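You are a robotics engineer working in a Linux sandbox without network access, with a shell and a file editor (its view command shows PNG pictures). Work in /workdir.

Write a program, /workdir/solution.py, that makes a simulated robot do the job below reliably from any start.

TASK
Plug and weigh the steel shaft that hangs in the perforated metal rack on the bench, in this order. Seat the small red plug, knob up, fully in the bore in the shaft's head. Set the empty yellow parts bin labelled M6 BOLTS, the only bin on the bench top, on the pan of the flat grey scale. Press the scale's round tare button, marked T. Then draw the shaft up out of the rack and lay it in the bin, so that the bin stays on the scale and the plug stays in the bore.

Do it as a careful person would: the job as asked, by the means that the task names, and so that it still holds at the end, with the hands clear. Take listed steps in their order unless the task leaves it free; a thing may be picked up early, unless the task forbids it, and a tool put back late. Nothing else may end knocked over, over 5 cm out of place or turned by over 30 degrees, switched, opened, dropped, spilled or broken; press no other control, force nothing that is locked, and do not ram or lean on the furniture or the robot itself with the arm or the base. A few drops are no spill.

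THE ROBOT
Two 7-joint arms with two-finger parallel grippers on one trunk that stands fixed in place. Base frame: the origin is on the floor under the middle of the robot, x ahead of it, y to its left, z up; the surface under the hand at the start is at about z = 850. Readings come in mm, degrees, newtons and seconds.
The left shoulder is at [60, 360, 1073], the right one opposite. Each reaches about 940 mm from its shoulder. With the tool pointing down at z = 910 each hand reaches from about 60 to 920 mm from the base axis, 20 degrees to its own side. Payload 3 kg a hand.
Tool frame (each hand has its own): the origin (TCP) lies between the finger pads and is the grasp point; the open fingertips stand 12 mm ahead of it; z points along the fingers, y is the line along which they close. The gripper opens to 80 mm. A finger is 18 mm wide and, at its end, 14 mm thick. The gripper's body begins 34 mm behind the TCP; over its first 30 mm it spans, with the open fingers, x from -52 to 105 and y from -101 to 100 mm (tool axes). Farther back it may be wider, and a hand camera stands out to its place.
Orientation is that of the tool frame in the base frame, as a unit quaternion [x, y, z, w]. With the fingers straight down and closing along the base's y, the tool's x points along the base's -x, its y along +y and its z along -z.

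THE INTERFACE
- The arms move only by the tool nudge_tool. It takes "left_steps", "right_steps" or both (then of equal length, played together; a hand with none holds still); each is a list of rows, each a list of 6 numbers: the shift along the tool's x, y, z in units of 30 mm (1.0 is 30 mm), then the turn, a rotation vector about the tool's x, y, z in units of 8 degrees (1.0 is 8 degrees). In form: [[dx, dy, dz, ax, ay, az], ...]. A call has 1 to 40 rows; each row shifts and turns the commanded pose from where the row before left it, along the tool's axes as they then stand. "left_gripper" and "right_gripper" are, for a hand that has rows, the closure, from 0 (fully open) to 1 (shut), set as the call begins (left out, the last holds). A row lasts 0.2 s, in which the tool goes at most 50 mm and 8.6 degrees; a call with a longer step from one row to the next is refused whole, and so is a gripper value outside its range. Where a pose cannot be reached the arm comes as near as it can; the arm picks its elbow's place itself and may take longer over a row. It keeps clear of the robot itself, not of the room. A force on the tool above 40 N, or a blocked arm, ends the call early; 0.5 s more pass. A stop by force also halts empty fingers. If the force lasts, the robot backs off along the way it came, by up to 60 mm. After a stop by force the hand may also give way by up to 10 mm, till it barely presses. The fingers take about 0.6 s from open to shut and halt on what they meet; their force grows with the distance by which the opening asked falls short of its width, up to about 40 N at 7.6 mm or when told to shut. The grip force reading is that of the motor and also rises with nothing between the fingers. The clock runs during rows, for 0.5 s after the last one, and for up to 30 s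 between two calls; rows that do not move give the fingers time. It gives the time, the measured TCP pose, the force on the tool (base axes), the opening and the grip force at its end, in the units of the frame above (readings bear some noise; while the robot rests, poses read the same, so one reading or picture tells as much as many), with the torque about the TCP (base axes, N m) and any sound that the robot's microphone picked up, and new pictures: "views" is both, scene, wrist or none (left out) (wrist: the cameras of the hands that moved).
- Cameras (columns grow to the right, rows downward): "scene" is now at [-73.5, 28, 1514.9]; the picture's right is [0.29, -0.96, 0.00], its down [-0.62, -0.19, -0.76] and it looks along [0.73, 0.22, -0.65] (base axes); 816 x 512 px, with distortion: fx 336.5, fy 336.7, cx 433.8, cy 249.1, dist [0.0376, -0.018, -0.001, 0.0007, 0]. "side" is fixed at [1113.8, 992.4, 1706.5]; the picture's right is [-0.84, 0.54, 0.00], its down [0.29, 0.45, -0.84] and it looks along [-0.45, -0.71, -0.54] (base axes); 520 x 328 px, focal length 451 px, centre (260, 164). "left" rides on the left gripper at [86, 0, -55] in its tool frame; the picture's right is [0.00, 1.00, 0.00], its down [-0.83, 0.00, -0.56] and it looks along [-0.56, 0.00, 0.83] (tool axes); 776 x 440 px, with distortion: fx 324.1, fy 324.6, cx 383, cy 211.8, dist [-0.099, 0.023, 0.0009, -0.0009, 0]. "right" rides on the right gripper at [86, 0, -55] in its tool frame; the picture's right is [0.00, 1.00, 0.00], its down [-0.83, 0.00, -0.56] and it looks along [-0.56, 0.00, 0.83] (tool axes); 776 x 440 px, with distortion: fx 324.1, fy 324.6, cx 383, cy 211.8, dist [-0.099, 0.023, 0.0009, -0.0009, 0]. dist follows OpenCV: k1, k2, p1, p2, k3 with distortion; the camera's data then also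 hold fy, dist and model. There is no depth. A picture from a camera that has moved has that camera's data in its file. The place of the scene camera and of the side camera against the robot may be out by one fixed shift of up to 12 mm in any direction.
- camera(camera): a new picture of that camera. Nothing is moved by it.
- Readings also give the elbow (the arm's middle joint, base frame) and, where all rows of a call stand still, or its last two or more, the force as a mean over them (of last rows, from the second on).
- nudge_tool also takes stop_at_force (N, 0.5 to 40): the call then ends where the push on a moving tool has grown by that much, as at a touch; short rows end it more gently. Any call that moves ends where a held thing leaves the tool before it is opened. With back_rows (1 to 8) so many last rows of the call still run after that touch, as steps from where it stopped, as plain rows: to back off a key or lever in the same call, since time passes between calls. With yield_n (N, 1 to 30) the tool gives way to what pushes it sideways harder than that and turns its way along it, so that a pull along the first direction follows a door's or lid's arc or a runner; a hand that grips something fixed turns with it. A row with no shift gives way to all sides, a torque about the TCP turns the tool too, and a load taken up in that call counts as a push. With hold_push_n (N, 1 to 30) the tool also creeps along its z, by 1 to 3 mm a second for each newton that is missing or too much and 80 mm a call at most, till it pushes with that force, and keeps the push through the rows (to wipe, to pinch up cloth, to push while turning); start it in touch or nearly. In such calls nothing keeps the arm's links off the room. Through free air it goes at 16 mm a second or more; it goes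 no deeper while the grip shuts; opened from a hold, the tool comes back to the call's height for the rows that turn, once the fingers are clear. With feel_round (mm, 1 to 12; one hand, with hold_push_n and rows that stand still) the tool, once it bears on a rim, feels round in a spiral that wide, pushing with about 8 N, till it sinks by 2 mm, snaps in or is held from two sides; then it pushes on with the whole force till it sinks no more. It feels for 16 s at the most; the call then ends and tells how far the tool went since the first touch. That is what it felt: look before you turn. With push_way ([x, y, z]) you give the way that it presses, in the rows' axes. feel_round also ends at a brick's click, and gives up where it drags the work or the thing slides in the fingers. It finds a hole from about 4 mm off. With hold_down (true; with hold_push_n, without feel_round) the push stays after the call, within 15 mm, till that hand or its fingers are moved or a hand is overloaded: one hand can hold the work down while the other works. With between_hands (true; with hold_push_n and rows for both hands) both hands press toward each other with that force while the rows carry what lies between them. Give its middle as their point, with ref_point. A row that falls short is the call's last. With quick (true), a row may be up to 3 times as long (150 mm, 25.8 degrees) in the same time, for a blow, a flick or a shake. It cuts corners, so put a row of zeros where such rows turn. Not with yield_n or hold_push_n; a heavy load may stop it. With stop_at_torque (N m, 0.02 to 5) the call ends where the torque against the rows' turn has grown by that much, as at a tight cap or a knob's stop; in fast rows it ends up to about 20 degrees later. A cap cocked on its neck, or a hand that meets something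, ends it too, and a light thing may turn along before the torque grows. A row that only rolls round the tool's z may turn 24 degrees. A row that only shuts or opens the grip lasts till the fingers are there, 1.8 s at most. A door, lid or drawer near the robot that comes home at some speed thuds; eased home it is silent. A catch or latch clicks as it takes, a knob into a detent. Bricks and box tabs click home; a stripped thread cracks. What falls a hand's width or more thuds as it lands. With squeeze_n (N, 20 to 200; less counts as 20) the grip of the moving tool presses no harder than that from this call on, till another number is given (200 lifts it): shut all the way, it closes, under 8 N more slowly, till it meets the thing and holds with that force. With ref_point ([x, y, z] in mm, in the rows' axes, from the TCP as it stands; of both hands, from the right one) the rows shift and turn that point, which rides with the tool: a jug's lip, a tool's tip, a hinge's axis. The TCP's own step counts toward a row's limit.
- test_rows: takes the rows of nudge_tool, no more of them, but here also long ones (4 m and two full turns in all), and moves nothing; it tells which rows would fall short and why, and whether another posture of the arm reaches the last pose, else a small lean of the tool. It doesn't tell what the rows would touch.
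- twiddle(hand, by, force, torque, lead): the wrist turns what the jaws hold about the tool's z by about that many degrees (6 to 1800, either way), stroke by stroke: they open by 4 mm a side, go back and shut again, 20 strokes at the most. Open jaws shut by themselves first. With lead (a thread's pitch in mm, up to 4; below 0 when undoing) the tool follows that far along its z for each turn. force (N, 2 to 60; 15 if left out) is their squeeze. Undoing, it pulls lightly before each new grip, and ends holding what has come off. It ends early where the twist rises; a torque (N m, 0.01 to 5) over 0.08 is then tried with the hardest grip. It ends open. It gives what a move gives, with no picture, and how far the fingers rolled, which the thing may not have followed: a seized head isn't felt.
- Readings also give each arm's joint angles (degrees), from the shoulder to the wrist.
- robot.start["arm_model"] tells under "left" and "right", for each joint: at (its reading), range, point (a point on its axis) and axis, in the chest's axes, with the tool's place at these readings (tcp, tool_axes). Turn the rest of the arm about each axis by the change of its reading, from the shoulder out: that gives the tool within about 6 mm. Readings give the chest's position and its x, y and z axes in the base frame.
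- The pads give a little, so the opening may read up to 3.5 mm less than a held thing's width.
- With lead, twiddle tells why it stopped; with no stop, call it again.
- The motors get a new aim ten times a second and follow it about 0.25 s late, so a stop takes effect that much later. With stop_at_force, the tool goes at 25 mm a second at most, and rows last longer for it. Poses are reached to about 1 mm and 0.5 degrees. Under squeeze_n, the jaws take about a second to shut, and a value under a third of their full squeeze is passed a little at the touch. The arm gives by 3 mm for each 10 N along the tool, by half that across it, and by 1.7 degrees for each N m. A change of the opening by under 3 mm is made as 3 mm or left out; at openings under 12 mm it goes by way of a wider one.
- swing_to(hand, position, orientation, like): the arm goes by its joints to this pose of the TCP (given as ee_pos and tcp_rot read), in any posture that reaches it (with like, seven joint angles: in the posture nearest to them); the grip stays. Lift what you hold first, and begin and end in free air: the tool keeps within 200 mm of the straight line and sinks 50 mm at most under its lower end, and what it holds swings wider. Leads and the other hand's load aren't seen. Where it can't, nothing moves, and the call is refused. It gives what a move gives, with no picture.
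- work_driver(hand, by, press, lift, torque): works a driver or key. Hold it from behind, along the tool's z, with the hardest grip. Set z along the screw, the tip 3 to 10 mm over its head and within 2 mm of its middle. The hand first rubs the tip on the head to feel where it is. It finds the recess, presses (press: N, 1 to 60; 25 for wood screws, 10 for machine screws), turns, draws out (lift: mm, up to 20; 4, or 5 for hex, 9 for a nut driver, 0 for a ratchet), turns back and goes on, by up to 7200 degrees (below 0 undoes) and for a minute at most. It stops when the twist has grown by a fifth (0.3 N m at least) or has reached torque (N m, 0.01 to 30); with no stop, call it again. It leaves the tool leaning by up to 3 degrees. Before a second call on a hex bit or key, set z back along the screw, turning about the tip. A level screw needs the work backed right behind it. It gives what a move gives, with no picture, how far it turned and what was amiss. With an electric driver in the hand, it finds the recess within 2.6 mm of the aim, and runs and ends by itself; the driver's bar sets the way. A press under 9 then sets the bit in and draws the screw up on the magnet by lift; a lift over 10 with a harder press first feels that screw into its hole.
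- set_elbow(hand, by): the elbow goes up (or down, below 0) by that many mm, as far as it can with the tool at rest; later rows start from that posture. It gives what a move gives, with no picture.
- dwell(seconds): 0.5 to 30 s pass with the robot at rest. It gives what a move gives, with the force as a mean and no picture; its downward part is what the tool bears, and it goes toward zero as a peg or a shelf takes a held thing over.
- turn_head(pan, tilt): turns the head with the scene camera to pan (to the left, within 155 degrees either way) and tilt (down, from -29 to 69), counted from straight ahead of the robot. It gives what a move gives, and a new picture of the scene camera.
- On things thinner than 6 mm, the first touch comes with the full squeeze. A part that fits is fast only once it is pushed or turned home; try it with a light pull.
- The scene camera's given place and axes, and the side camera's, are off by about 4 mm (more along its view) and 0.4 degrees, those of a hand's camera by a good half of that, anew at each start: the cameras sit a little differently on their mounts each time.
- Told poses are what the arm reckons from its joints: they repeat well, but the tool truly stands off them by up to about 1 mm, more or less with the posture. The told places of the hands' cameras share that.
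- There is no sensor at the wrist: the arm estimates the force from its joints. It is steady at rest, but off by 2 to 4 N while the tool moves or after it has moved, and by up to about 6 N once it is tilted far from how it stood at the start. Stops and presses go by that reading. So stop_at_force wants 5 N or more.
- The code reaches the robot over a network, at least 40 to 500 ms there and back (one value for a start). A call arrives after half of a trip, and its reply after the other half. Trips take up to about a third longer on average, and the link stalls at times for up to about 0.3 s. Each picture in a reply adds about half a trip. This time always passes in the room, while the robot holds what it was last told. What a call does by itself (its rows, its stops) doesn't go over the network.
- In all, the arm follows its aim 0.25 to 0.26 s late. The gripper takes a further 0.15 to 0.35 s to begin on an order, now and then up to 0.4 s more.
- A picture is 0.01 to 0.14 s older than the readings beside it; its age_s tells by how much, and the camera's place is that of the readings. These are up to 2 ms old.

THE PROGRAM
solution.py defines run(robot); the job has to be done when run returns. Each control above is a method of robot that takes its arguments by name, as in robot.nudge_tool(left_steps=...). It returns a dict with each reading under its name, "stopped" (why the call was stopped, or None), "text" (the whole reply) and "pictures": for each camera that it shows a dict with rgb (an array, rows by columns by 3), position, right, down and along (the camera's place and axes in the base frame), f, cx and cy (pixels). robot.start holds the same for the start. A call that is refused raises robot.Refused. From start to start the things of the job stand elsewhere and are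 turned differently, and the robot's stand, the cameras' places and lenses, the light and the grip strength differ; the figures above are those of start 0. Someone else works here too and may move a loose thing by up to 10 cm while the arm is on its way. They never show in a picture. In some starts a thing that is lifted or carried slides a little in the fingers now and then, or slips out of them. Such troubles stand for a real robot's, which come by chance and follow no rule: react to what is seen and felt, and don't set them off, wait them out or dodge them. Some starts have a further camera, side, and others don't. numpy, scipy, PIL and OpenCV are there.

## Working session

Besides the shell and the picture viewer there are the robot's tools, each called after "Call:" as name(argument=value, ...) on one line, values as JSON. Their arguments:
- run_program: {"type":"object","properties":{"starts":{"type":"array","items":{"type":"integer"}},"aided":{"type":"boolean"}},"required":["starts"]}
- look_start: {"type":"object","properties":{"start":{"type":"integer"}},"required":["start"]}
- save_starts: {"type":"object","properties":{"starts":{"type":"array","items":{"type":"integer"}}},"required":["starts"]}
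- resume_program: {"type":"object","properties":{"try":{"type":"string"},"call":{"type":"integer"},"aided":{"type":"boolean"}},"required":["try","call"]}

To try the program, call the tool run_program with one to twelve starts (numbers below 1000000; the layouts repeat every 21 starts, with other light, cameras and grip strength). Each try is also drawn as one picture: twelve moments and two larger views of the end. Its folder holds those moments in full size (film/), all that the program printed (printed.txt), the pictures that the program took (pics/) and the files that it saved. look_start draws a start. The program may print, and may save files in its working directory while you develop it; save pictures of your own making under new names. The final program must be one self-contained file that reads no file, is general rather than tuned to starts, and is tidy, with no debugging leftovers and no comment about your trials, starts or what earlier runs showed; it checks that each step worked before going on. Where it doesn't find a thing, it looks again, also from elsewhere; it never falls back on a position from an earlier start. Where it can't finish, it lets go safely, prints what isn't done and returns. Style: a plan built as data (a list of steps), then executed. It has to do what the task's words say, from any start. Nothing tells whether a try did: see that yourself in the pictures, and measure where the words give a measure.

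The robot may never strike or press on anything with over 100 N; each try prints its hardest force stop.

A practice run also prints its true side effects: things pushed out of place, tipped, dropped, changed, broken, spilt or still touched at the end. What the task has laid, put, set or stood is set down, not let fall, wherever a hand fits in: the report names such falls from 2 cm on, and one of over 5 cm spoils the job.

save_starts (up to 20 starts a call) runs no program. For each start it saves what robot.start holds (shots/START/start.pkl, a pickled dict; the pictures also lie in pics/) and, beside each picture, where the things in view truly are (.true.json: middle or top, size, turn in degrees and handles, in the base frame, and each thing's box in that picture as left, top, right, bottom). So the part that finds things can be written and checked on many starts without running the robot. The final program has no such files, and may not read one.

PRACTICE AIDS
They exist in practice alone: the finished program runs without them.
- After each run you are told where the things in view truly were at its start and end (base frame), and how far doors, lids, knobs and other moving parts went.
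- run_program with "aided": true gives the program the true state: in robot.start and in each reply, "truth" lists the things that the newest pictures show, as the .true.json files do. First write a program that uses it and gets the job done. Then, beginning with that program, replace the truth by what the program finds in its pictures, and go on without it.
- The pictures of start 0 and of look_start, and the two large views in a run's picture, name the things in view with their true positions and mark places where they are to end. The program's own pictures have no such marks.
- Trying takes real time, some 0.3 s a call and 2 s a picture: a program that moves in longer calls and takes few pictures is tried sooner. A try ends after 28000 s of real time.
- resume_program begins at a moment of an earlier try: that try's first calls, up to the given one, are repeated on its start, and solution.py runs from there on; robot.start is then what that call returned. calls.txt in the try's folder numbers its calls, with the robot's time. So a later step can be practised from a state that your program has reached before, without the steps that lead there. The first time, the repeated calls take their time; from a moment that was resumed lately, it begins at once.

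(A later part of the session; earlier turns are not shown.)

```bash
cd /workdir && sed -n 1,340p src/4_job.py
```

```text
# ----------------------------------------------------------------------- job

PlugMove = namedtuple("PlugMove", "hold pick goal put lean steep slant", defaults=[0])
BinMove = namedtuple("BinMove", "wall spin tilt goal sweep under_way higher")
ShaftMove = namedtuple("ShaftMove", "azimuth spin early")

# Openings that tell of a good hold.
KNOB_GAP, FLANGE_GAP, WALL_GAP, HEAD_GAP = (8, 15), (8, 45), (1, 8), (39, 48)
PLUG_OPENING = 50.0
SHAFT_HOLD = 164.0              # from the shaft's tip to where its head is gripped
TIP_REST = -85.0                # where along the bin the tip is to lie


def knob_hold(tilt, spin):
    """The tool in the plug's frame: on the knob, the fingertips just clear of the flange."""
    tips = 12 * math.cos(math.radians(tilt)) + 9 * math.sin(math.radians(tilt))
    return Pose(Z * (KNOB[0] + tips + 1.5), pointing(0, tilt, spin))


def flange_hold(lean, aside, tilt, spin):
    """The tool in the frame of a lying plug: across its flange, the fingertips clear of what it lies on."""
    axes = turn(Y, -lean) @ pointing(aside, tilt, spin)
    return Pose(Z * PLUG_WAIST - 6 * axes[:, 2], axes)


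def bin_hold(move):
    """The tool in the bin's frame: on the middle of a long wall."""
    return Pose(np.array([-5, move.wall * (BIN_WIDE - WALL) / 2, BIN_HIGH - 16]), pointing(0, move.tilt, move.spin))


def shaft_hold(move):
    """The tool in the frame of the shaft's tip: on the head, clear of the plug."""
    return Pose(np.array([-2.5, 0, SHAFT_HOLD]), pointing(0, 60, move.spin))


class Job:
    """What is known of the bench, and the skills and checks of which the plan is made."""

    def __init__(self, robot):
        self.body = Body(robot)
        self.rack = self.bore = self.scale = self.bin = self.plug = None
        self.holding = None         # the hand that has something in it
        self.route = None           # the last one that was begun
        self.head_view = None

    # -- the room

    def blocks(self, *without):
        """What the arms keep off. The bench beside the rack counts as taken: by machines left, by tools right."""
        (deep, wide), bench = RACK_HALF, BENCH - RACK_TOP
        blocks = {
            "bench": block(self.rack, (-deep - STRIP - 20, -1500, -500), (600, 1500, bench)),
            "plate": block(self.rack, (-deep - 5, -wide - 5, -12), (deep, wide + 5, 0)),
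            "base": block(self.rack, (-deep - 8, -wide - 5, bench), (deep, wide + 5, bench + 35)),
            "inside": block(self.rack, (-deep + 35, -wide, bench), (deep, wide, 0)),
            "left post": block(self.rack, (-deep + 5, wide - 35, bench), (deep, wide + 5, 0)),
            "right post": block(self.rack, (-deep + 5, -wide - 5, bench), (deep, 35 - wide, 0)),
            "machines": block(self.rack, (-deep - 15, wide + 40, bench), (600, 1200, 500)),
            "tools": block(self.rack, (-deep - 15, -1200, bench), (600, -wide, bench + 42)),
            "jars": block(self.rack, (-deep + 150, -1200, bench), (600, -wide, bench + 130)),
            "shaft": block(self.bore, (-24, -24, -48), (24, 24, 18)) if self.bore else
            block(self.rack, (-deep, -wide, 0), (deep, wide, 50)),
            "scale": self.scale and Block(self.scale.then(level(*SCALE_MIDDLE)), np.r_[SCALE_HALF, 3]),
            "bin": self.bin and self.bin_block()}
        return [item for name, item in blocks.items() if item and name not in without]

    def bin_block(self):
        return block(self.bin, BIN_SOLID.min(0), BIN_SOLID.max(0))

    def bin_walls(self):
        x, y = BIN_LONG / 2, BIN_WIDE / 2
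        return [block(self.bin, *corners) for corners in (
            [(-x, -y, 0), (WALL - x, y, BIN_HIGH)], [(x - WALL, -y, 0), (x, y, LIP_HIGH)],
            [(-x, -y, 0), (x - 20, WALL - y, BIN_HIGH)], [(-x, y - WALL, 0), (x - 20, y, BIN_HIGH)])]

    def in_bin(self, point):
        return bool(self.bin) and (abs(self.bin.local(point)[:2]) < [BIN_LONG / 2, BIN_WIDE / 2]).all()

    def ground(self, point):
        """The height of the scale or the bench under a point."""
        on_scale = self.scale and (abs(self.scale.local(point) - SCALE_MIDDLE)[:2] < SCALE_HALF).all()
        return PAN_TOP if on_scale else BENCH

    def floor(self, point):
        """The height of whatever a small thing would rest on under a point."""
        if (abs(self.rack.local(point)[:2]) < RACK_HALF).all() and point[2] > RACK_TOP - 40:
            return RACK_TOP
        return self.bin.at[2] + WALL if self.in_bin(point) else self.ground(point)

    def strip(self):
        """The middle of the free bench in front of the rack."""
        return self.rack.then(level(-RACK_HALF[0] - STRIP / 2, 0, BENCH - RACK_TOP))

    def park(self, hand):
        arm = self.body.arms[hand]
        if abs(self.body.joints(hand) - arm.parked)[:6].max() > 5:
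            self.body.travel(hand, arm.parked, self.blocks() if self.rack else [])

    def choose(self, options, blocks, purpose):
        route = self.body.choose(options, blocks)
        if route is None:
            raise Setback(f"no arm can {purpose}")
        return route

    def begin(self, route):
        """Bring a route's hand to where the route begins, with the other one out of the way."""
        self.route = route
        self.park(other_hand(route.hand))
        self.body.travel(route.hand, route.joints, self.blocks() + self.body.parked_blocks(route.hand))

    def shun_route(self):
        """Have the next attempt go about it in another way, if there is one."""
        if self.route:
            self.body.shunned.append(self.route)

    def carry(self, hand, way, gaps, name, **options):
        """Move with a thing in the hand, and make sure that it is still there."""
        try:
            self.body.move(hand, way, **options)
        finally:
            self.check_hold(hand, gaps, name)

    def check_hold(self, hand, gaps, name):
        self.holding = hand if self.body.gap(hand) > min(gaps[0], 5) else None
        if not gaps[0] < self.body.gap(hand) < gaps[1]:
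            raise Setback(f"the {name} is not held right" if self.holding else f"the {name} is not in the hand")

    def release(self, hand, gap):
        self.body.grip(hand, gap)
        self.holding = None

    def rise(self, hand, by):
        """Go straight up, however far the arm's aim has sunk into what it pressed on."""
        self.body.follow(hand, [self.body.pose(hand).shifted(by * Z)], 30, 8)

    def make_safe(self):
        """Set down what is held, where it is, and lift low hands clear."""
        if self.holding:
            hand = self.holding
            self.body.feel(hand, [self.body.pose(hand).shifted(-250 * Z)], 7)
            self.release(hand, min(self.body.gap(hand) + 25, OPENING))
        for hand in SIDE:
            height = self.body.pose(hand).at[2]
            if height < HEAD_TOP + 50:
                self.rise(hand, min(HEAD_TOP + 60 - height, 130))

    # -- looking

    def inspect(self, point, distance, facing=None, hands=tuple(SIDE)):
        """A close picture of a point by whichever hand is best placed, looking toward `facing` if it is given."""
        options = []
        for hand, spin, lean in itertools.product(hands, (0, 180), (10, 25)):
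            arm = self.body.arms[hand]
            aims = [arm.bearing(point) + aside for aside in (0, 30, -30, 60, -60)] if facing is None else \
                [facing + aside for aside in (0, 25, -25)]
            for k, azimuth in enumerate(aims):
                axes = pointing(azimuth, lean + (34 if spin else -34), spin)
                options.append(Option(hand, [looking_at(point, axes, distance)], 0.2 * k + 0.05 * lean, None))
        route = self.choose(options, self.blocks(), "look there")
        self.begin(route)
        return self.body.picture(route.hand)

    def views(self):
        """Pictures of the bench, from more and more places."""
        for hand in SIDE:
            self.park(hand)
        yield self.head_view or self.body.picture("scene")
        ahead = heading(self.strip().at) if self.rack else 0
        for pan, tilt in ((0, 45), (-35, 45), (35, 45), (0, 62)):
            yield self.body.head_picture(ahead + pan, tilt)
        for azimuth, (hand, arm) in itertools.product((55, 15, -25), self.body.arms.items()):
            self.body.travel(hand, arm.folded(azimuth * SIDE[hand], 0), self.blocks() if self.rack else [])
            yield self.body.picture(hand)
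            self.park(hand)

    def search(self, name, finder):
        for picture in self.views():
            found = finder(picture)
            if found:
                return found
        raise Setback(f"the {name} is not to be seen")

    def settle(self, hand, known, finder, stand):
        """Look at a thing from just above till it is seen twice in one place, following it a little way."""
        for _ in range(5):
            seen = finder(self.body.picture(hand), known)
            if seen is None or apart(seen, known) > 25:
                return seen, False
            if apart(seen, known) < 2.5:
                return seen, True
            known = seen
            self.body.move(hand, [stand(known)])
        return known, False

    def clear_view(self):
        """Draw the hands straight back from over the bench and fold the arms away."""
        for hand, arm in self.body.arms.items():
            pose = self.body.pose(hand)
            back = arm.pose(arm.folded(0, 0)).at[0] - pose.at[0]
            self.body.move(hand, [pose.shifted(min(back, 0) * X)], gap=OPENING)
            self.park(hand)

    def survey(self):
        """Find the rack, the scale and the bin roughly, and the shaft's bore from close by."""
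        self.head_view = self.body.picture("scene")
        try:
            self.rack, heads = self.search("rack", self.rack_and_heads)
            self.scale = self.search("scale", self.scale_on_strip)
            self.bin = self.search("bin", lambda picture: find_bin(picture, self.ground))
            self.plug = next(iter(self.plug_spots(self.head_view)), None)
        finally:
            self.head_view = None
        for head in heads[:6]:
            self.bore = find_bore(self.inspect(head, 240), head, 150)
            if self.bore:
                hole = min(self.rack.place(RACK_HOLES), key=lambda hole: length(hole - head))
                if length(self.bore.at - head) < 60:
                    self.rack = self.rack.shifted((self.bore.at - hole) * [1, 1, 0])
                return
        raise Setback("the shaft's bore is not to be seen")

    @staticmethod
    def rack_and_heads(picture):
        rack = find_rack(picture)
        return rack and (rack, likely_heads(picture, rack))

    def scale_on_strip(self, picture):
        return find_scale(picture, self.strip(), (STRIP / 2 + 40, 800))

    def view_display(self):
        """Look down on the display from its front, and place the scale by that; gives the picture."""
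        for _ in range(3):
            picture = self.inspect(self.scale.place(DISPLAY_AT), 260, self.scale.yaw)
            seen = find_scale(picture, self.scale.then(level(*DISPLAY_AT)), (150, 190))
            if seen:
                self.scale = seen
                return picture
            self.shun_route()
            self.scale = self.search("scale", self.scale_on_strip)
        raise Setback("the scale's display is not to be seen")

    def view_bin(self, hands=tuple(SIDE)):
        """Look down into the bin, and place it by that; gives the picture."""
        for _ in range(3):
            picture = self.inspect(self.bin.at + 40 * Z, 350, hands=hands)
            seen = find_bin(picture, self.ground)
            if seen:
                self.bin = seen
                return picture
            self.shun_route()
            self.bin = self.search("bin", lambda picture: find_bin(picture, self.ground))
        raise Setback("the bin is not to be seen")

    # -- the plug

    def plug_spots(self, picture):
        """Where on the bench or the rack there is something red of the plug's size, the likeliest first."""
        spots = []
        for blob in picture.red_blobs():
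            z = RACK_TOP
            for _ in range(3):
                point = picture.on_level(blob.middle, z + 17)[0]
                z = self.floor(point)
            if self.bore and length(picture.on_level(blob.middle, HEAD_TOP + 5)[0] - self.bore.at) < 45:
                point, z = self.bore.at + Z, HEAD_TOP - STEM[1]
            depth, aside, _ = self.strip().local(point)
            if 300 < blob.area * picture.grain(point) ** 2 < 2200 and -160 < depth < 300 and abs(aside) < 1000:
                spots.append((abs(depth), level(*point[:2], z)))
        return [spot for _, spot in sorted(spots, key=lambda pair: pair[0])]

    def plug_in(self, picture, known, within=130):
        seated = length((known.at - self.bore.at)[:2]) < within and find_seated_plug(picture, self.bore.at)
        return seated or find_loose_plug(picture, known.at, within, self.floor)

    def view_plug(self):
        """Place the plug from close by: where it was last seen, or wherever a search shows something like it."""
        def close_up(spot):
            return self.plug_in(self.inspect(spot.at + 17 * Z, 230), spot)

        def confirmed(picture):
            return next(filter(None, map(close_up, self.plug_spots(picture)[:2])), None)

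        known, self.plug = self.plug, None
        self.plug = known and close_up(known) or self.search("plug", confirmed)

    def plug_way(self, move):
        """From above the plug, by the grip and the carry, to above where it was put."""
        standing = self.plug.lean < 20
        grip = (level(*self.plug.at, move.pick) if standing else self.plug).then(move.hold)
        waist = self.plug.place(PLUG_WAIST * Z)
        spot = {"bore": self.bore.at - STEM[1] * Z, "pan": self.scale.at, "spot": np.r_[waist[:2], self.floor(waist)]}
        put = resting_plug(*spot[move.goal], move.put, move.lean).then(move.hold)
        away = Z - move.slant * grip.axes[:, 2] * [1, 1, 0]
        over, lifted = put.shifted(30 * Z), grip.shifted((45 if move.slant else 30) * away)
        if move.steep:
            height = max(lifted.at[2], over.at[2]) + (0 if move.goal == "bore" else 70)
            path = [Pose(np.r_[end.at[:2], height], end.axes) for end in (lifted, over)]
        else:
            front = over.shifted(self.rack.axes @ [-95, -60, 0]) if move.goal == "bore" else over
            half = between(lifted, front, length(front.at - lifted.at) / 2 + 1, 360)[0]
            path = [half.shifted(min(lifted.at[2] - half.at[2], 0) / 2 * Z), front]
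        return [grip.shifted(66 * Z + 34 * away), grip.shifted(34 * away), grip, lifted, *path, over, put, put.shifted(100 * Z)]

    def upright_moves(self, hand, goal, steep):
        """The ways to take a standing plug by its knob, with their costs."""
        start, end = (self.body.arms[hand].bearing(pose.at) for pose in (self.plug, self.bore if goal == "bore" else self.scale))
        holds = [(15, 180), (30, 180), (45, 180)] + ([] if goal == "bore" else [(0, 180), (10, 0), (25, 0)])
        for (tilt, spin), pick, put in itertools.product(holds, (0, 25, -25, 50, -50, 80, -80), (0, 25, -25, 50)):
            yield (PlugMove(knob_hold(tilt, spin), start + pick * SIDE[hand], goal, end + put * SIDE[hand], 0, steep,
                            4 * (spin == 0)),
                   abs(tilt - 28) / 8 + (abs(pick) + abs(put)) / 60)

    def righting_moves(self, _hand, goal, steep):
        """The ways to turn a lying plug onto its foot or, from its knob, onto its stem with the knob this way."""
        leans = (0, 22) if self.plug.lean < 100 else (ON_STEM,)
        for lean, tilt, spin, twist in itertools.product(leans, range(11, -56, -11), (0, 180), range(-180, 180, 45)):
            put = self.plug.yaw + twist
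            yield (PlugMove(flange_hold(self.plug.lean, 0, tilt, spin), 0, goal, put, lean, steep),
                   abs(twist) / 60 + (abs(wrap(put - 180)) / 20 if lean == ON_STEM else lean / 8))

    def fetching_moves(self, _hand, goal, steep):
        """The ways to bring a lying plug into the open with its knob this way, gripped as it comes."""
        holds = [(0, 180), (35, 180), (22, 0)]
        for azimuth, (tilt, spin), put in itertools.product(range(-90, 91, 15), holds, range(0, 360, 45)):
            aside = self.rack.yaw + azimuth - self.plug.yaw
            yield (PlugMove(flange_hold(self.plug.lean, aside, tilt, spin), 0, goal, put, self.plug.lean, steep, 4 * (spin == 0)),
                   5 * abs(math.sin(math.radians(2 * aside))) + abs(put - 180) / 20)

    def plug_route(self):
        """Into the bore if one hand can do that; else to where the next attempt can take it better."""
        if self.plug.lean < 20:
            stages = [(self.upright_moves, "bore"), (self.upright_moves, "pan")]
        else:
            stages = [(self.righting_moves, "spot"), (self.righting_moves, "pan"), (self.fetching_moves, "pan")]
        blocks = self.blocks("bin", "shaft") + self.bin_walls() if self.in_bin(self.plug.at) else self.blocks("shaft")
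        for (moves, goal), steep in itertools.product(stages, (False, True)):
            options = [Option(hand, self.plug_way(move), cost, move) for hand in SIDE for move, cost in moves(hand, goal, steep)]
            route = self.body.choose([option for option in options if self.plug_has_room(option)], blocks)
            if route:
                return route
```

```bash
cd /workdir && sed -n 341,660p src/4_job.py; cat dev/logger.py; cat mk.sh lg.sh pic.sh ed.py
```

```text
        raise Setback("no arm can take the plug")

    def plug_has_room(self, option):
        """The open fingertips land on nothing higher than the plug's floor, and a low carry keeps off the bin."""
        grip, path = option.way[2], np.array([pose.at for pose in option.way[3:-2]])
        tips = grip.place([[x, y, 12] for x in (-11, 11) for y in (-41, -22, 22, 41)])
        trail = np.linspace(path[:-1], path[1:], 8).reshape(-1, 3) - 18 * Z
        return (all(self.floor(tip) < tip[2] for tip in tips)
                and (option.choice.steep or room_to([self.bin_block()], trail, 26) > 0))

    def sight_bore(self, route):
        """Place the bore as the hand's camera shows it from where the plug will be offered to it."""
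        hand, over = route.hand, route.way[-3]
        self.begin(Route(hand, route.way[::-1], None, self.body.arms[hand].after(route.joints, route.way), 0))
        self.body.move(hand, [over], gap=OPENING)
        self.bore = find_bore(self.body.picture(hand), self.bore.at, 30) or self.bore
        self.rise(hand, 70)

    def take_plug(self, route, gaps):
        """Grip the plug where a last look shows it, and give the way from there on."""
        hand, move, planned = route.hand, route.choice, self.plug

        def hover(plug):
            self.plug = plug
            return self.plug_way(move)[1]

        self.begin(route)
        self.body.move(hand, [hover(planned)], gap=PLUG_OPENING)
        self.plug, still = self.settle(hand, planned, self.plug_in, hover)
        if not still:
            raise Setback("the plug is not where it was")
        _, near, grip, *way = self.plug_way(move)
        self.body.move(hand, [near.shifted((grip.at - near.at) / 4)], within=1.2)
        if self.body.feel(hand, [grip], 8)["stopped"]:
            raise Setback("the fingers met something on their way down to the plug")
        self.body.grip(hand, 0)
        self.check_hold(hand, gaps, "plug")
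        return way

    def seat_plug(self):
        self.view_plug()
        route = self.plug_route()
        hand, move = route.hand, route.choice
        gaps = KNOB_GAP if self.plug.lean < 20 else FLANGE_GAP
        if move.goal == "bore":
            self.sight_bore(route)
        *path, put, above = self.take_plug(route, gaps)
        try:
            self.carry(hand, path, gaps, "plug")
            if move.goal == "bore":
                self.insert_plug(hand, move.hold)
            else:
                self.body.feel(hand, [put.shifted(-4 * Z)], 5)
            self.check_hold(hand, gaps, "plug")
        except Setback:
            self.plug = None
            raise
        self.plug = self.body.pose(hand).then(move.hold.inverse())
        self.release(hand, PLUG_OPENING)
        self.rise(hand, 30)
        self.body.move(hand, [above])

    def insert_plug(self, hand, hold):
        """From above the bore: line the plug's foot up as it is seen in the fingers, feel for the bore, push it home."""
        for aside in ((0, 0), (1.3, 0), (-1.3, 0), (0, 1.3), (0, -1.3), (2.6, 0), (-2.6, 0)):
            tool = self.body.pose(hand)
            held = find_held_plug(self.body.picture(hand), tool, hold) or tool.then(hold.inverse())
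            rim = tool.shifted(self.bore.at - held.at + turn(Z, held.yaw)[:, :2] @ aside)
            self.carry(hand, [rim.shifted(5 * Z)], KNOB_GAP, "plug", within=0.7)
            self.body.feel(hand, [rim.shifted(-9 * Z)], 5, step=2)
            self.check_hold(hand, KNOB_GAP, "plug")
            if self.body.pose(hand).at[2] < rim.at[2] - 6:
                self.body.feel(hand, [self.body.pose(hand).shifted(-22 * Z)], 25)
                if self.body.pose(hand).at[2] < rim.at[2] - STEM[1] + 5:
                    return
            self.rise(hand, rim.at[2] + 13 - self.body.pose(hand).at[2])
        self.carry(hand, [rim.shifted(15 * Z + (self.scale.at - self.bore.at) * [1, 1, 0])], KNOB_GAP, "plug")
        raise Setback("the plug did not enter the bore")

    def plug_is_seated(self):
        if length((self.plug.at - self.bore.at)[:2]) > 8:
            return False
        seen = find_seated_plug(self.body.picture(self.route.hand), self.bore.at)
        return seen is not None and length((seen.at - self.bore.at)[:2]) < 4

    # -- the bin

    def bin_way(self, move):
        """From above the bin, by the grip and a low carry that turns it clear of the rack, to above its goal.

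        It turns by `under_way` before it travels and by the rest of `sweep` after; with None, as it travels."""
        start, goal = self.rack.inverse().then(self.bin), self.rack.inverse().then(move.goal)
        height = max(start.at[2] + 20, PAN_TOP + 16 - RACK_TOP) + move.higher
        stations = [(0, 0), (0.8, move.sweep), (1, move.sweep)] if move.under_way is None else \
            [(0, 0), (0, move.under_way), (1, move.under_way), (1, move.sweep)]
        path = [level(*start.at[:2], height, start.yaw)]
        for first, second in zip(stations, stations[1:]):
            for share, angle in np.linspace(first, second, 2 + int(abs(second[1] - first[1]) / 15)):
                x, y, _ = start.at + share * (goal.at - start.at)
                reach = (BIN_SOLID @ turn(Z, start.yaw + angle)[0]).max()
                path.append(level(min(x, -RACK_HALF[0] - 36 - reach), y, height, start.yaw + angle))
        path += [level(*goal.at[:2], height, goal.yaw), goal.shifted(16 * Z)]
        path = [pose for pose, following in zip(path, [*path[1:], goal]) if apart(pose, following) > 0.1]
        poses = [self.bin.shifted(130 * Z), self.bin.shifted(55 * Z), self.bin,
                 *(self.rack.then(pose) for pose in path), move.goal, move.goal.shifted(130 * Z)]
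        return [pose.then(bin_hold(move)) for pose in poses]

    def bin_options(self, goals, plain):
        for wall, spin, (goal, cost) in itertools.product((1, -1), (0, 180), goals):
            short = wrap(goal.yaw - self.bin.yaw)
            crosswise = [wrap(self.rack.yaw + yaw - self.bin.yaw) for yaw in (0, 180)]
            for sweep in (sweep for sweep in (short, short - math.copysign(360, short)) if abs(sweep) < 230):
                for under_way, tilt, higher in itertools.product(*(
                        ([None, 0, sweep], [0], [0]) if plain else ([None, 0, sweep, *crosswise], [0, 15, -15], [0, 35]))):
                    move = BinMove(wall, spin, tilt, goal, sweep, under_way, higher)
                    turning = abs(sweep) if under_way is None else 20 + abs(under_way) + abs(sweep - under_way)
                    if turning < 260:
                        way = self.bin_way(move)
                        for hand in SIDE:
                            yield Option(hand, way, cost + turning / 30 + abs(tilt) / 8 + higher / 10, move)

    def bin_route(self):
        """Onto the pan, across it, with the lip where the shaft can be laid over it; else turned part way."""
        goals = [self.scale.then(level(*BIN_AT, lip)) for lip in (90, -90)]
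        goals = [(goal, -lay.score) for goal in goals for lay in [self.shaft_route(goal)] if lay]
        aside = self.scale.local(self.bin.at)[1]
        y = self.strip().local(self.scale.place([0, math.copysign(max(abs(aside), 210), aside), 0]))[1]
        part_way = [(self.strip().then(level(-25, y, 0, yaw)), 0) for yaw in (0, 180)]
        part_way = [pair for pair in part_way if apart(pair[0], self.bin) > 40]
        for stage, plain in itertools.product((goals, part_way), (True, False)):
            route = self.body.choose(list(self.bin_options(stage, plain)), self.blocks("bin"), 8 if plain else 4)
            if route:
                return route
        raise Setback("no arm can take the bin")

    def place_bin(self):
        self.view_display()
        self.view_bin()
        route = self.bin_route()
        hand, move = route.hand, route.choice

        def hover(pose):
            self.bin = pose
            return self.bin_way(move)[1]

        self.begin(route)
        self.body.move(hand, [hover(self.bin)], gap=60)
        seen, still = self.settle(hand, self.bin, refit_bin, hover)
        self.bin = seen or self.bin
        if not still:
            raise Setback("the bin has moved")
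        _, _, grip, *path, put, above = self.bin_way(move)
        self.body.move(hand, [grip.shifted(35 * Z)], within=2)
        if self.body.feel(hand, [grip], 8)["stopped"]:
            raise Setback("the fingers met something on their way down to the bin's wall")
        self.body.grip(hand, 0)
        try:
            self.check_hold(hand, WALL_GAP, "bin")
            self.carry(hand, path, WALL_GAP, "bin", step=30, within=2)
            self.body.feel(hand, [put.shifted(-8 * Z)], 6)
        finally:
            self.bin = level(*self.body.pose(hand).then(bin_hold(move).inverse()).at[:2], move.goal.at[2],
                             self.body.pose(hand).then(bin_hold(move).inverse()).yaw)
        self.release(hand, 36)
        self.rise(hand, 45)
        self.body.move(hand, [above])

    def bin_is_on_pan(self):
        self.view_bin()
        return self.bin_is_centred(10)

    def bin_is_centred(self, within):
        placed = self.scale.inverse().then(self.bin)
        return length((placed.at - BIN_AT)[:2]) < within and abs(abs(placed.yaw) - 90) < within * 0.6

    # -- the tare button

    def tare_way(self, axes):
        """Shut fingers come down on the button with their lowest edge."""
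        edge = np.array([math.copysign(9, -axes[2, 0]), 0, 12])
        touch = Pose(self.scale.place(BUTTON_AT - 2 * X) - axes @ edge, axes)
        return [touch.shifted(self.scale.axes @ [-10, 0, 110]), touch.shifted(15 * Z), touch.shifted(-8 * Z)]

    def press_tare(self):
        if text_width(self.view_display(), self.scale) is None:
            raise Setback("the scale's display cannot be read")
        aims = [(pointing(self.scale.yaw + aside, tilt, spin), abs(aside) / 5 + abs(tilt - 30) / 10)
                for aside, tilt, spin in itertools.product((0, 8, -8), (22, 28, 35, 45), (0, 180))]
        route = self.choose([Option(hand, self.tare_way(axes), cost, None) for hand in SIDE for axes, cost in aims],
                            self.blocks("scale"), "reach the tare button")
        hand, (above, near, pressed) = route.hand, route.way
        self.begin(route)
        self.body.move(hand, [near], gap=0, within=2)
        self.body.feel(hand, [pressed], 8)
        self.rise(hand, 25)
        self.body.move(hand, [above])
        self.body.grip(hand, OPENING)

    def scale_is_tared(self):
        """With the bin on it, the display shows a lone nought."""
        width = text_width(self.view_display(), self.scale)
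        return width is not None and 22 < width < 35

    # -- the shaft

    def shaft_draw(self, move):
        """To the head, and up with it till the tip is clear of the rack."""
        grip = level(*(self.bore.at - SHAFT_LENGTH * Z), move.azimuth).then(shaft_hold(move))
        back = -grip.axes[:, 2]
        return [grip.shifted(75 * back + 45 * Z), grip.shifted(35 * back), grip,
                grip.shifted((RACK_TOP + 16 - HEAD_TOP + SHAFT_LENGTH) * Z)]

    def shaft_pose(self, move, bin_pose, lean, rise):
        """The tool with the shaft's tip `rise` above the bin's floor, and its head leaning toward the lip."""
        roll = wrap(move.azimuth - bin_pose.yaw) * (1 - move.early) * max(1 - lean / 50, 0)
        edge = np.array([TIP_REST + min(rise, 20), -10 * (bin_pose.axes[:, 1] @ self.rack.axes[:, 0]), WALL + rise])
        tip = Pose(edge, turn(Y, lean)).then(level(-TIP_RADIUS, 0, 0, roll))
        return bin_pose.then(tip).then(shaft_hold(move))

    def shaft_route(self, bin_pose):
        options = []
        for (hand, arm), spin, aside, early in itertools.product(
                self.body.arms.items(), (180, 0), range(-60, 76, 15), (0, 0.5, 1)):
            move = ShaftMove(arm.bearing(self.bore.at) + aside * SIDE[hand], spin, early)
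            if abs(wrap(move.azimuth - bin_pose.yaw)) < 170:
                way = [*self.shaft_draw(move), self.shaft_pose(move, bin_pose, 0, RACK_TOP + 13 - PAN_TOP),
                       *(self.shaft_pose(move, bin_pose, lean, 0) for lean in (0, 10, 20, 30, 40, 50, 66, 82))]
                options.append(Option(hand, [*way, way[-1].shifted(150 * Z)], 3 * (spin == 0) + early, move))
        low_bin = block(bin_pose, BIN_SOLID.min(0), BIN_SOLID.max(0) * [1, 1, 0.4])
        return self.body.choose(options, [*self.blocks("bin", "shaft"), low_bin])

    def lay_shaft(self):
        route = self.shaft_route(self.bin)
        if route is None:
            raise Setback("no arm can lay the shaft in the bin")
        hand, move = route.hand, route.choice
        self.view_bin([hand])
        if not self.bin_is_centred(25):
            raise Setback("the bin no longer stands on the pan")
        self.begin(route)
        plug = find_seated_plug(self.body.picture(hand), self.bore.at)
        if plug is None:
            raise Setback("the plugged shaft is not in the rack")
        self.bore = plug.shifted(STEM[1] * Z)
        _, near, grip, drawn = self.shaft_draw(move)
        self.body.move(hand, [near], gap=OPENING, within=1.5)
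        if self.body.feel(hand, [grip], 8)["stopped"]:
            self.body.move(hand, [near])
            raise Setback("the hand met something on its way to the shaft's head")
        self.body.grip(hand, 0)
        self.check_hold(hand, HEAD_GAP, "shaft")
        self.carry(hand, [drawn], HEAD_GAP, "shaft", step=30)
        self.carry(hand, [self.shaft_pose(move, self.bin, 0, rise) for rise in (RACK_TOP + 13 - PAN_TOP, 30)],
                   HEAD_GAP, "shaft")
        upright = self.shaft_pose(move, self.bin, 0, 0)
        self.carry(hand, [upright.shifted(12 * Z)], HEAD_GAP, "shaft")
        self.body.feel(hand, [upright.shifted(-8 * Z)], 6)
        self.check_hold(hand, HEAD_GAP, "shaft")
        slid = self.body.pose(hand).at[2] - upright.at[2]

        def leaning(lean):
            shaft = turn(self.bin.axes[:, 1], lean) @ Z
            return self.shaft_pose(move, self.bin, lean, 0).shifted(slid * shaft + 3 * Z)

        self.carry(hand, [leaning(lean) for lean in range(0, 71, 5)], HEAD_GAP, "shaft", step=20, swing=6)
        self.body.feel(hand, [leaning(lean) for lean in (74, 78, 82)], 8)
        self.release(hand, 56)
        self.rise(hand, 60)
        self.rise(hand, 100)

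    def shaft_is_in_bin(self):
        return True

    def hands_clear(self):
        for hand in SIDE:
            self.park(hand)


Step = namedtuple("Step", "name act check tries")

PLAN = [
    Step("clear the view", Job.clear_view, None, 2),
    Step("find the things", Job.survey, None, 2),
    Step("seat the plug in the shaft's bore", Job.seat_plug, Job.plug_is_seated, 12),
    Step("set the bin on the scale", Job.place_bin, Job.bin_is_on_pan, 10),
    Step("press the tare button", Job.press_tare, Job.scale_is_tared, 3),
    Step("lay the shaft in the bin", Job.lay_shaft, Job.shaft_is_in_bin, 4),
    Step("draw the hands clear", Job.hands_clear, None, 2),
]


def perform(job, step):
    """Try a step till its check holds; after each setback the hands are made safe."""
    for _ in range(step.tries):
        try:
            step.act(job)
            if step.check is None or step.check(job):
                return True
        except Setback as setback:
            print(f"{step.name}: {setback}")
            job.shun_route()
            job.make_safe()
    return False


def run(robot):
    job = Job(robot)
    for index, step in enumerate(PLAN):
        if not perform(job, step):
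            print("Not done:", "; ".join(rest.name for rest in PLAN[index:]))
            return
    print("Done.")


# ---- dev logger
import sys, time, traceback
np.set_printoptions(precision=1, suppress=True, linewidth=220)
_LOG = open("log.txt", "w")
_T = {}
_N = [0]
def _log(*a):
    print(*a, file=_LOG, flush=True)
def _p(p):
    if p is None: return "None"
    return f"{p.at} yaw {p.yaw:.1f}" + ("" if p.lean < 0.3 else f" lean {p.lean:.1f}")
_NAMES = {'red bore plug': 'plug', 'steel shaft': 'shaft', 'yellow parts bin': 'bin', 'kitchen scale pan': 'pan'}
def _truth(r):
    for t in r.get("truth") or []:
        n = _NAMES.get(t.get("name"))
        if n:
            v = (np.round(t.get("centre", t.get("top")), 1).tolist(), t.get("yaw"), t.get("tilt"))
            old = _T.get(n)
            if old is None or length(np.array(old[0]) - v[0]) > 0.9 or abs((old[1] or 0) - (v[1] or 0)) > 1:
                _log("          TRUE", n, *v)
                _T[n] = v
_call = Body.call
def _logged(self, control, **a):
    if not _N[0]: _truth(self.robot.start)
    _N[0] += 1
    try:
        r = _call(self, control, **a)
    except Setback as e:
        _log("  REFUSED", control, e); raise
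    who = [f.name for f in traceback.extract_stack()[:-1] if f.name not in ("call", "nudge", "follow", "run", "perform", "<module>", "wrapped", "_logged", "<lambda>")][-3:]
    h = a.get("hand") or next((k[:-6] for k in a if k.endswith("_steps")), None)
    s = f"{_N[0]:3d} t={self.readings.get('clock', 0):.0f} {'>'.join(who)}"
    if h:
        p = self.pose(h)
        s += f" {h[0]} {p.at} F{np.array(r[h + '_force'])} g{r[h + '_finger_gap']}"
        if control == "swing_to": s += f" dJ{abs(self.joints(h) - a["like"]).max():.0f}"
        else: s += " |J" + ",".join(f"{v:.0f}" for v in self.joints(h)) + "|"
        if r["stopped"]: s += " STOP " + r["stopped"][:110]
        i = r["text"].find("heard")
        if i >= 0: s += " " + r["text"][i:i + 60].split("\n")[0]
    else:
        s += f" {control} {a}"
    _log(s); _truth(r)
    return r
Body.call = _logged
def _wrap(name):
    f = globals()[name]
    def wrapped(*a, **k):
        t = time.process_time(); r = f(*a, **k)
        _log(f"      {name} -> {_p(r) if isinstance(r, Pose) else r} ({time.process_time() - t:.1f}s)")
        return r
    globals()[name] = wrapped
for _n in [n for n in list(globals()) if n.startswith(("find_", "refit_")) or n == "text_width"]:
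    _wrap(_n)
_best = best_pose
def best_pose(fits, least):
    if fits: _log(f"        share {max(f.share for f in fits):.2f}/{least}")
    return _best(fits, least)
_choose = Body.choose
def _chosen(self, options, *a, **k):
    t = time.process_time(); r = _choose(self, options, *a, **k)
    if r is None or r.choice is not None:
        _log(f"      choose({len(options)}) ->", r and (r.hand, round(r.score), " ".join(f"{k}={v:.0f}" if isinstance(v, (float, int)) else f"{k}={v.yaw:.0f}/{v.lean:.0f}@{v.at}" if isinstance(v, Pose) else f"{k}={v}" for k, v in r.choice._asdict().items())), f"({time.process_time() - t:.1f}s)")
    return r
Body.choose = _chosen
_print = print
def print(*a, **k):
    _print(*a, **k)
    if "file" not in k: _print("!!!", *a, file=_LOG, flush=True)
cd /workdir; cat src/[1-4]*.py > solution.py; [ "$1" = clean ] || cat dev/logger.py >> solution.py; python3 -m py_compile solution.py && wc solution.py
# lg.sh run [from] [to]: log without swings
sed -E "$([ -z "$J" ] && echo "s/ \|J[^|]*\|//;")"'s/_run_code>//; s/STOP stopped in row [0-9]+ \((left|right) hand\): /STOP /; s/the force on the tool changed by as much as was asked.*( heard: click)?/touch\1/; s/ camera \{.camera.: / /' runs/$1/log.txt | grep -v -E 'travel>swing .* dJ[0-9]$|swing>swing .* dJ[0-9]$' | awk -v a=${2:-0} -v b=${3:-9999} '/^ *[0-9]+ t=/{n=$1} n>=a&&n<=b' | cut -c1-170
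# pic.sh run pattern : the picture files taken at log lines that match
python3 - "$@" <<'P'
import sys,re,glob
run,pat=sys.argv[1:3]
L=[l for l in open(f'runs/{run}/log.txt') if re.match(r' *\d+ t=',l) and ("camera {" in l or 'turn_head {' in l)]
F=sorted(f for f in glob.glob(f'runs/{run}/pics/*.png') if not f.split('/')[-1].startswith('000'))
print(' '.join(f for l,f in zip(L,F) if re.search(pat,l)))
P
def sub(f,a,b,n=1):
    f={'1':'src/1_head.py','2':'src/2_vision.py','3':'src/3_motion.py','4':'src/4_job.py'}.get(str(f),f)
    s=open(f).read(); assert s.count(a)>=1,(f,a); s=s.replace(a,b) if n==0 else s.replace(a,b,n); open(f,'w').write(s)
```

```bash
cd /workdir && ./mk.sh && ls runs && sh lg.sh 015_start7 | grep -n -E "insert|held|seat_plug|!!!|TRUE plug" | head -90
```

```text
 1438  8430 70838 solution.py
003_start0
004_start0
005_start0
006_start0
006_start2
007_start0
008_start0
009_start0
010_start0
011_start21
012_start21
013_start21
014_start0
014_start1
014_start2
014_start3
014_start4
014_start5
015_start0
015_start1
015_start3
015_start4
015_start5
015_start6
015_start7
015_start8
1:          TRUE plug [768.0, -379.0, 867.0] 122.0 0
22: 17 t=36 seat_plug>take_plug>move r [ 711.5 -376.4  920. ] F[-1.8 -1.3 -0.8] g49.9
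30:!!! seat the plug in the shaft's bore: the plug is not where it was
39: 29 t=56 seat_plug>take_plug>move r [ 716.8 -352.5  919.6] F[-2.8  0.  -1.5] g49.9
43:!!! seat the plug in the shaft's bore: the plug is not where it was
52: 39 t=77 seat_plug>take_plug>move r [ 714.9 -401.3  919.4] F[-2.  -0.9 -1.6] g49.9
60:!!! seat the plug in the shaft's bore: the plug is not where it was
69: 51 t=96 seat_plug>take_plug>move r [ 745.  -379.   917.7] F[-0.7 -1.2 -1.7] g49.9
73:!!! seat the plug in the shaft's bore: the plug is not where it was
82: 61 t=114 seat_plug>take_plug>move r [ 747.6 -368.1  918.3] F[ 0.   0.6 -0.6] g49.9
86:!!! seat the plug in the shaft's bore: the plug is not where it was
95: 71 t=136 seat_plug>take_plug>move r [ 768.3 -378.2  919.7] F[-2.4  1.4 -1.4] g49.9
99:!!! seat the plug in the shaft's bore: the plug is not where it was
107: 77 t=147 seat_plug>take_plug>move r [ 768.8 -380.1  919.1] F[-0.4 -0.2 -1.9] g49.9
111:!!! seat the plug in the shaft's bore: the plug is not where it was
119: 83 t=157 seat_plug>take_plug>move r [ 768.7 -378.5  919.7] F[-0.5 -1.2 -0.9] g49.9
123:!!! seat the plug in the shaft's bore: the plug is not where it was
131: 89 t=168 seat_plug>take_plug>move r [ 769.4 -378.8  919.5] F[-1.9  0.7 -1.6] g49.9
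135:!!! seat the plug in the shaft's bore: the plug is not where it was
143: 95 t=181 seat_plug>take_plug>move r [ 768.7 -379.   920.6] F[-2.6  0.2 -2.3] g49.9
147: 97 t=183 seat_plug>take_plug>move r [ 768.7 -381.6  910.9] F[-1.8  0.3 -1.4] g49.9
148: 98 t=184 seat_plug>take_plug>move r [ 769.3 -381.2  911.8] F[-2.4  0.6 -3.4] g49.9
149: 99 t=186 seat_plug>take_plug>feel r [ 769.1 -379.9  885.9] F[-2.5  0.  -2.5] g49.9
150:100 t=188 seat_plug>take_plug>grip r [ 769.1 -380.   885.9] F[-2.5  0.  -2.6] g11.0
151:101 t=191 seat_plug>carry>move r [717.8 -26.6 933.5] F[-1.1 -1.9 -2.5] g11.0
152:          TRUE plug [716.0, -26.0, 915.0] 150.0 0
153:102 t=193 seat_plug>feel r [718.4 -27.  903.9] F[-1.   0.6 -1.7] g11.0 STOP touch
154:          TRUE plug [717.0, -26.0, 885.0] 150.0 0
155:103 t=195 seat_plug>release>grip r [718.2 -26.  903.8] F[-1.7 -1.4 -2.5] g49.9
156:104 t=196 seat_plug>rise r [718.8 -26.3 933.5] F[-2.  -2.2 -2.3] g49.9
157:105 t=198 seat_plug>move r [ 718.2  -26.3 1004.9] F[-3.  -1.1 -2.6] g49.9
162:114 t=216 seat_plug>sight_bore>move l [ 899.1  182.  1087.4] F[-0.4  1.9  0.4] g80.0
163:115 t=216 seat_plug>sight_bore>picture 'left'}
166:116 t=217 seat_plug>sight_bore>rise l [ 899.2  181.9 1157.2] F[-0.2  1.6  0.3] g80.0
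167:118 t=220 seat_plug>take_plug>move l [718.1 -26.  937.7] F[-1.   2.1  2. ] g49.9
171:120 t=222 seat_plug>take_plug>move l [718.  -26.2 929. ] F[-0.8  1.9  1.3] g49.9
172:121 t=224 seat_plug>take_plug>feel l [717.9 -25.  904. ] F[-0.7  1.6  1.1] g49.9
173:122 t=226 seat_plug>take_plug>grip l [717.7 -25.2 904. ] F[-0.5  1.7  1.9] g11.0
174:123 t=230 seat_plug>carry>move l [ 900.1  180.9 1088.2] F[-0.4  2.6  1. ] g11.0
175:          TRUE plug [899.0, 181.0, 1069.0] 144.0 1
176:124 t=230 seat_plug>insert_plug>picture 'left'}
178:      find_held_plug -> [ 902.1  178.  1052.2] yaw 13.4 lean 1.0 (0.1s)
179:125 t=231 insert_plug>carry>move l [ 898.9  184.3 1078.3] F[-0.3  1.9  1.1] g11.0
180:          TRUE plug [898.0, 184.0, 1060.0] 144.0 1
181:126 t=232 insert_plug>carry>move l [ 898.8  184.3 1079.3] F[0.  1.7 1.3] g11.0
182:          TRUE plug [898.0, 184.0, 1061.0] 144.0 1
183:127 t=234 seat_plug>insert_plug>feel l [ 899.3  184.8 1074. ] F[0.1 1.8 2.2] g11.0 STOP touch
184:          TRUE plug [899.0, 185.0, 1055.0] 144.0 1
185:128 t=235 seat_plug>insert_plug>rise l [ 899.5  185.1 1086.7] F[-0.1  1.9  0.2] g11.0
186:          TRUE plug [899.0, 185.0, 1068.0] 144.0 1
187:129 t=235 seat_plug>insert_plug>picture 'left'}
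189:      find_held_plug -> [ 901.   182.7 1050.7] yaw 13.4 lean 1.0 (0.1s)
190:130 t=236 insert_plug>carry>move l [ 900.6  184.1 1079.2] F[0.3 2.9 1.2] g11.0
191:          TRUE plug [900.0, 184.0, 1060.0] 144.0 1
192:131 t=238 seat_plug>insert_plug>feel l [ 900.5  184.  1073.6] F[-0.9  1.8  2.4] g11.0 STOP touch
193:          TRUE plug [899.0, 184.0, 1055.0] 144.0 1
194:132 t=239 seat_plug>insert_plug>rise l [ 900.6  184.5 1086.8] F[-1.   2.2  1.1] g11.0
195:          TRUE plug [900.0, 184.0, 1068.0] 144.0 1
196:133 t=239 seat_plug>insert_plug>picture 'left'}
198:      find_held_plug -> [ 900.9  186.5 1050.8] yaw 13.4 lean 0.9 (0.1s)
199:134 t=240 insert_plug>carry>move l [ 900.2  179.1 1079. ] F[-1.1  2.4  0.6] g11.0
200:          TRUE plug [899.0, 179.0, 1060.0] 144.0 1
201:135 t=241 insert_plug>carry>move l [ 899.3  179.8 1078.9] F[-0.5  2.3  0.8] g11.0
202:          TRUE plug [898.0, 180.0, 1060.0] 144.0 1
203:136 t=243 seat_plug>insert_plug>feel l [ 898.8  179.  1073.9] F[0.1 1.7 1. ] g11.0 STOP touch
204:          TRUE plug [898.0, 179.0, 1055.0] 144.0 1
205:137 t=244 seat_plug>insert_plug>rise l [ 899.3  179.8 1086.7] F[-0.4  1.5  0.3] g11.0
206:          TRUE plug [898.0, 179.0, 1068.0] 144.0 1
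207:138 t=244 seat_plug>insert_plug>picture 'left'}
209:      find_held_plug -> [ 900.8  176.6 1050.7] yaw 13.4 lean 0.9 (0.1s)
210:139 t=245 insert_plug>carry>move l [ 899.4  185.8 1079.1] F[0.4 0.5 0. ] g11.0
211:          TRUE plug [899.0, 186.0, 1060.0] 144.0 1
212:140 t=247 seat_plug>insert_plug>feel l [ 899.3  185.4 1073.6] F[-0.2  1.6  2. ] g11.0 STOP touch
213:          TRUE plug [898.0, 185.0, 1055.0] 144.0 1
214:141 t=248 seat_plug>insert_plug>rise l [ 899.6  185.8 1087. ] F[-0.1  2.3 -0.1] g11.0
215:          TRUE plug [899.0, 186.0, 1068.0] 144.0 1
216:142 t=248 seat_plug>insert_plug>picture 'left'}
218:      find_held_plug -> [ 901.1  183.3 1051. ] yaw 13.4 lean 1.0 (0.1s)
219:143 t=249 insert_plug>carry>move l [ 899.9  182.6 1079.6] F[-0.7  2.6  1. ] g11.0
220:          TRUE plug [899.0, 183.0, 1061.0] 144.0 1
221:144 t=250 insert_plug>carry>move l [ 899.4  183.6 1078. ] F[-0.7  2.4  1.4] g11.0
222:          TRUE plug [899.0, 184.0, 1060.0] 144.0 1
223:145 t=251 insert_plug>carry>move l [ 899.8  182.7 1079.7] F[-0.6  2.6  0.5] g11.0
224:          TRUE plug [899.0, 183.0, 1061.0] 144.0 1
225:146 t=253 seat_plug>insert_plug>feel l [ 899.6  182.7 1073.8] F[-1.   2.3  1.9] g11.0 STOP touch
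226:          TRUE plug [899.0, 183.0, 1055.0] 144.0 1
227:147 t=254 seat_plug>insert_plug>rise l [ 899.8  182.8 1086.6] F[-1.6  2.1  1.4] g11.0
228:          TRUE plug [899.0, 183.0, 1068.0] 144.0 1
229:148 t=254 seat_plug>insert_plug>picture 'left'}
231:      find_held_plug -> [ 901.3  180.4 1050.6] yaw 13.4 lean 1.0 (0.1s)
```

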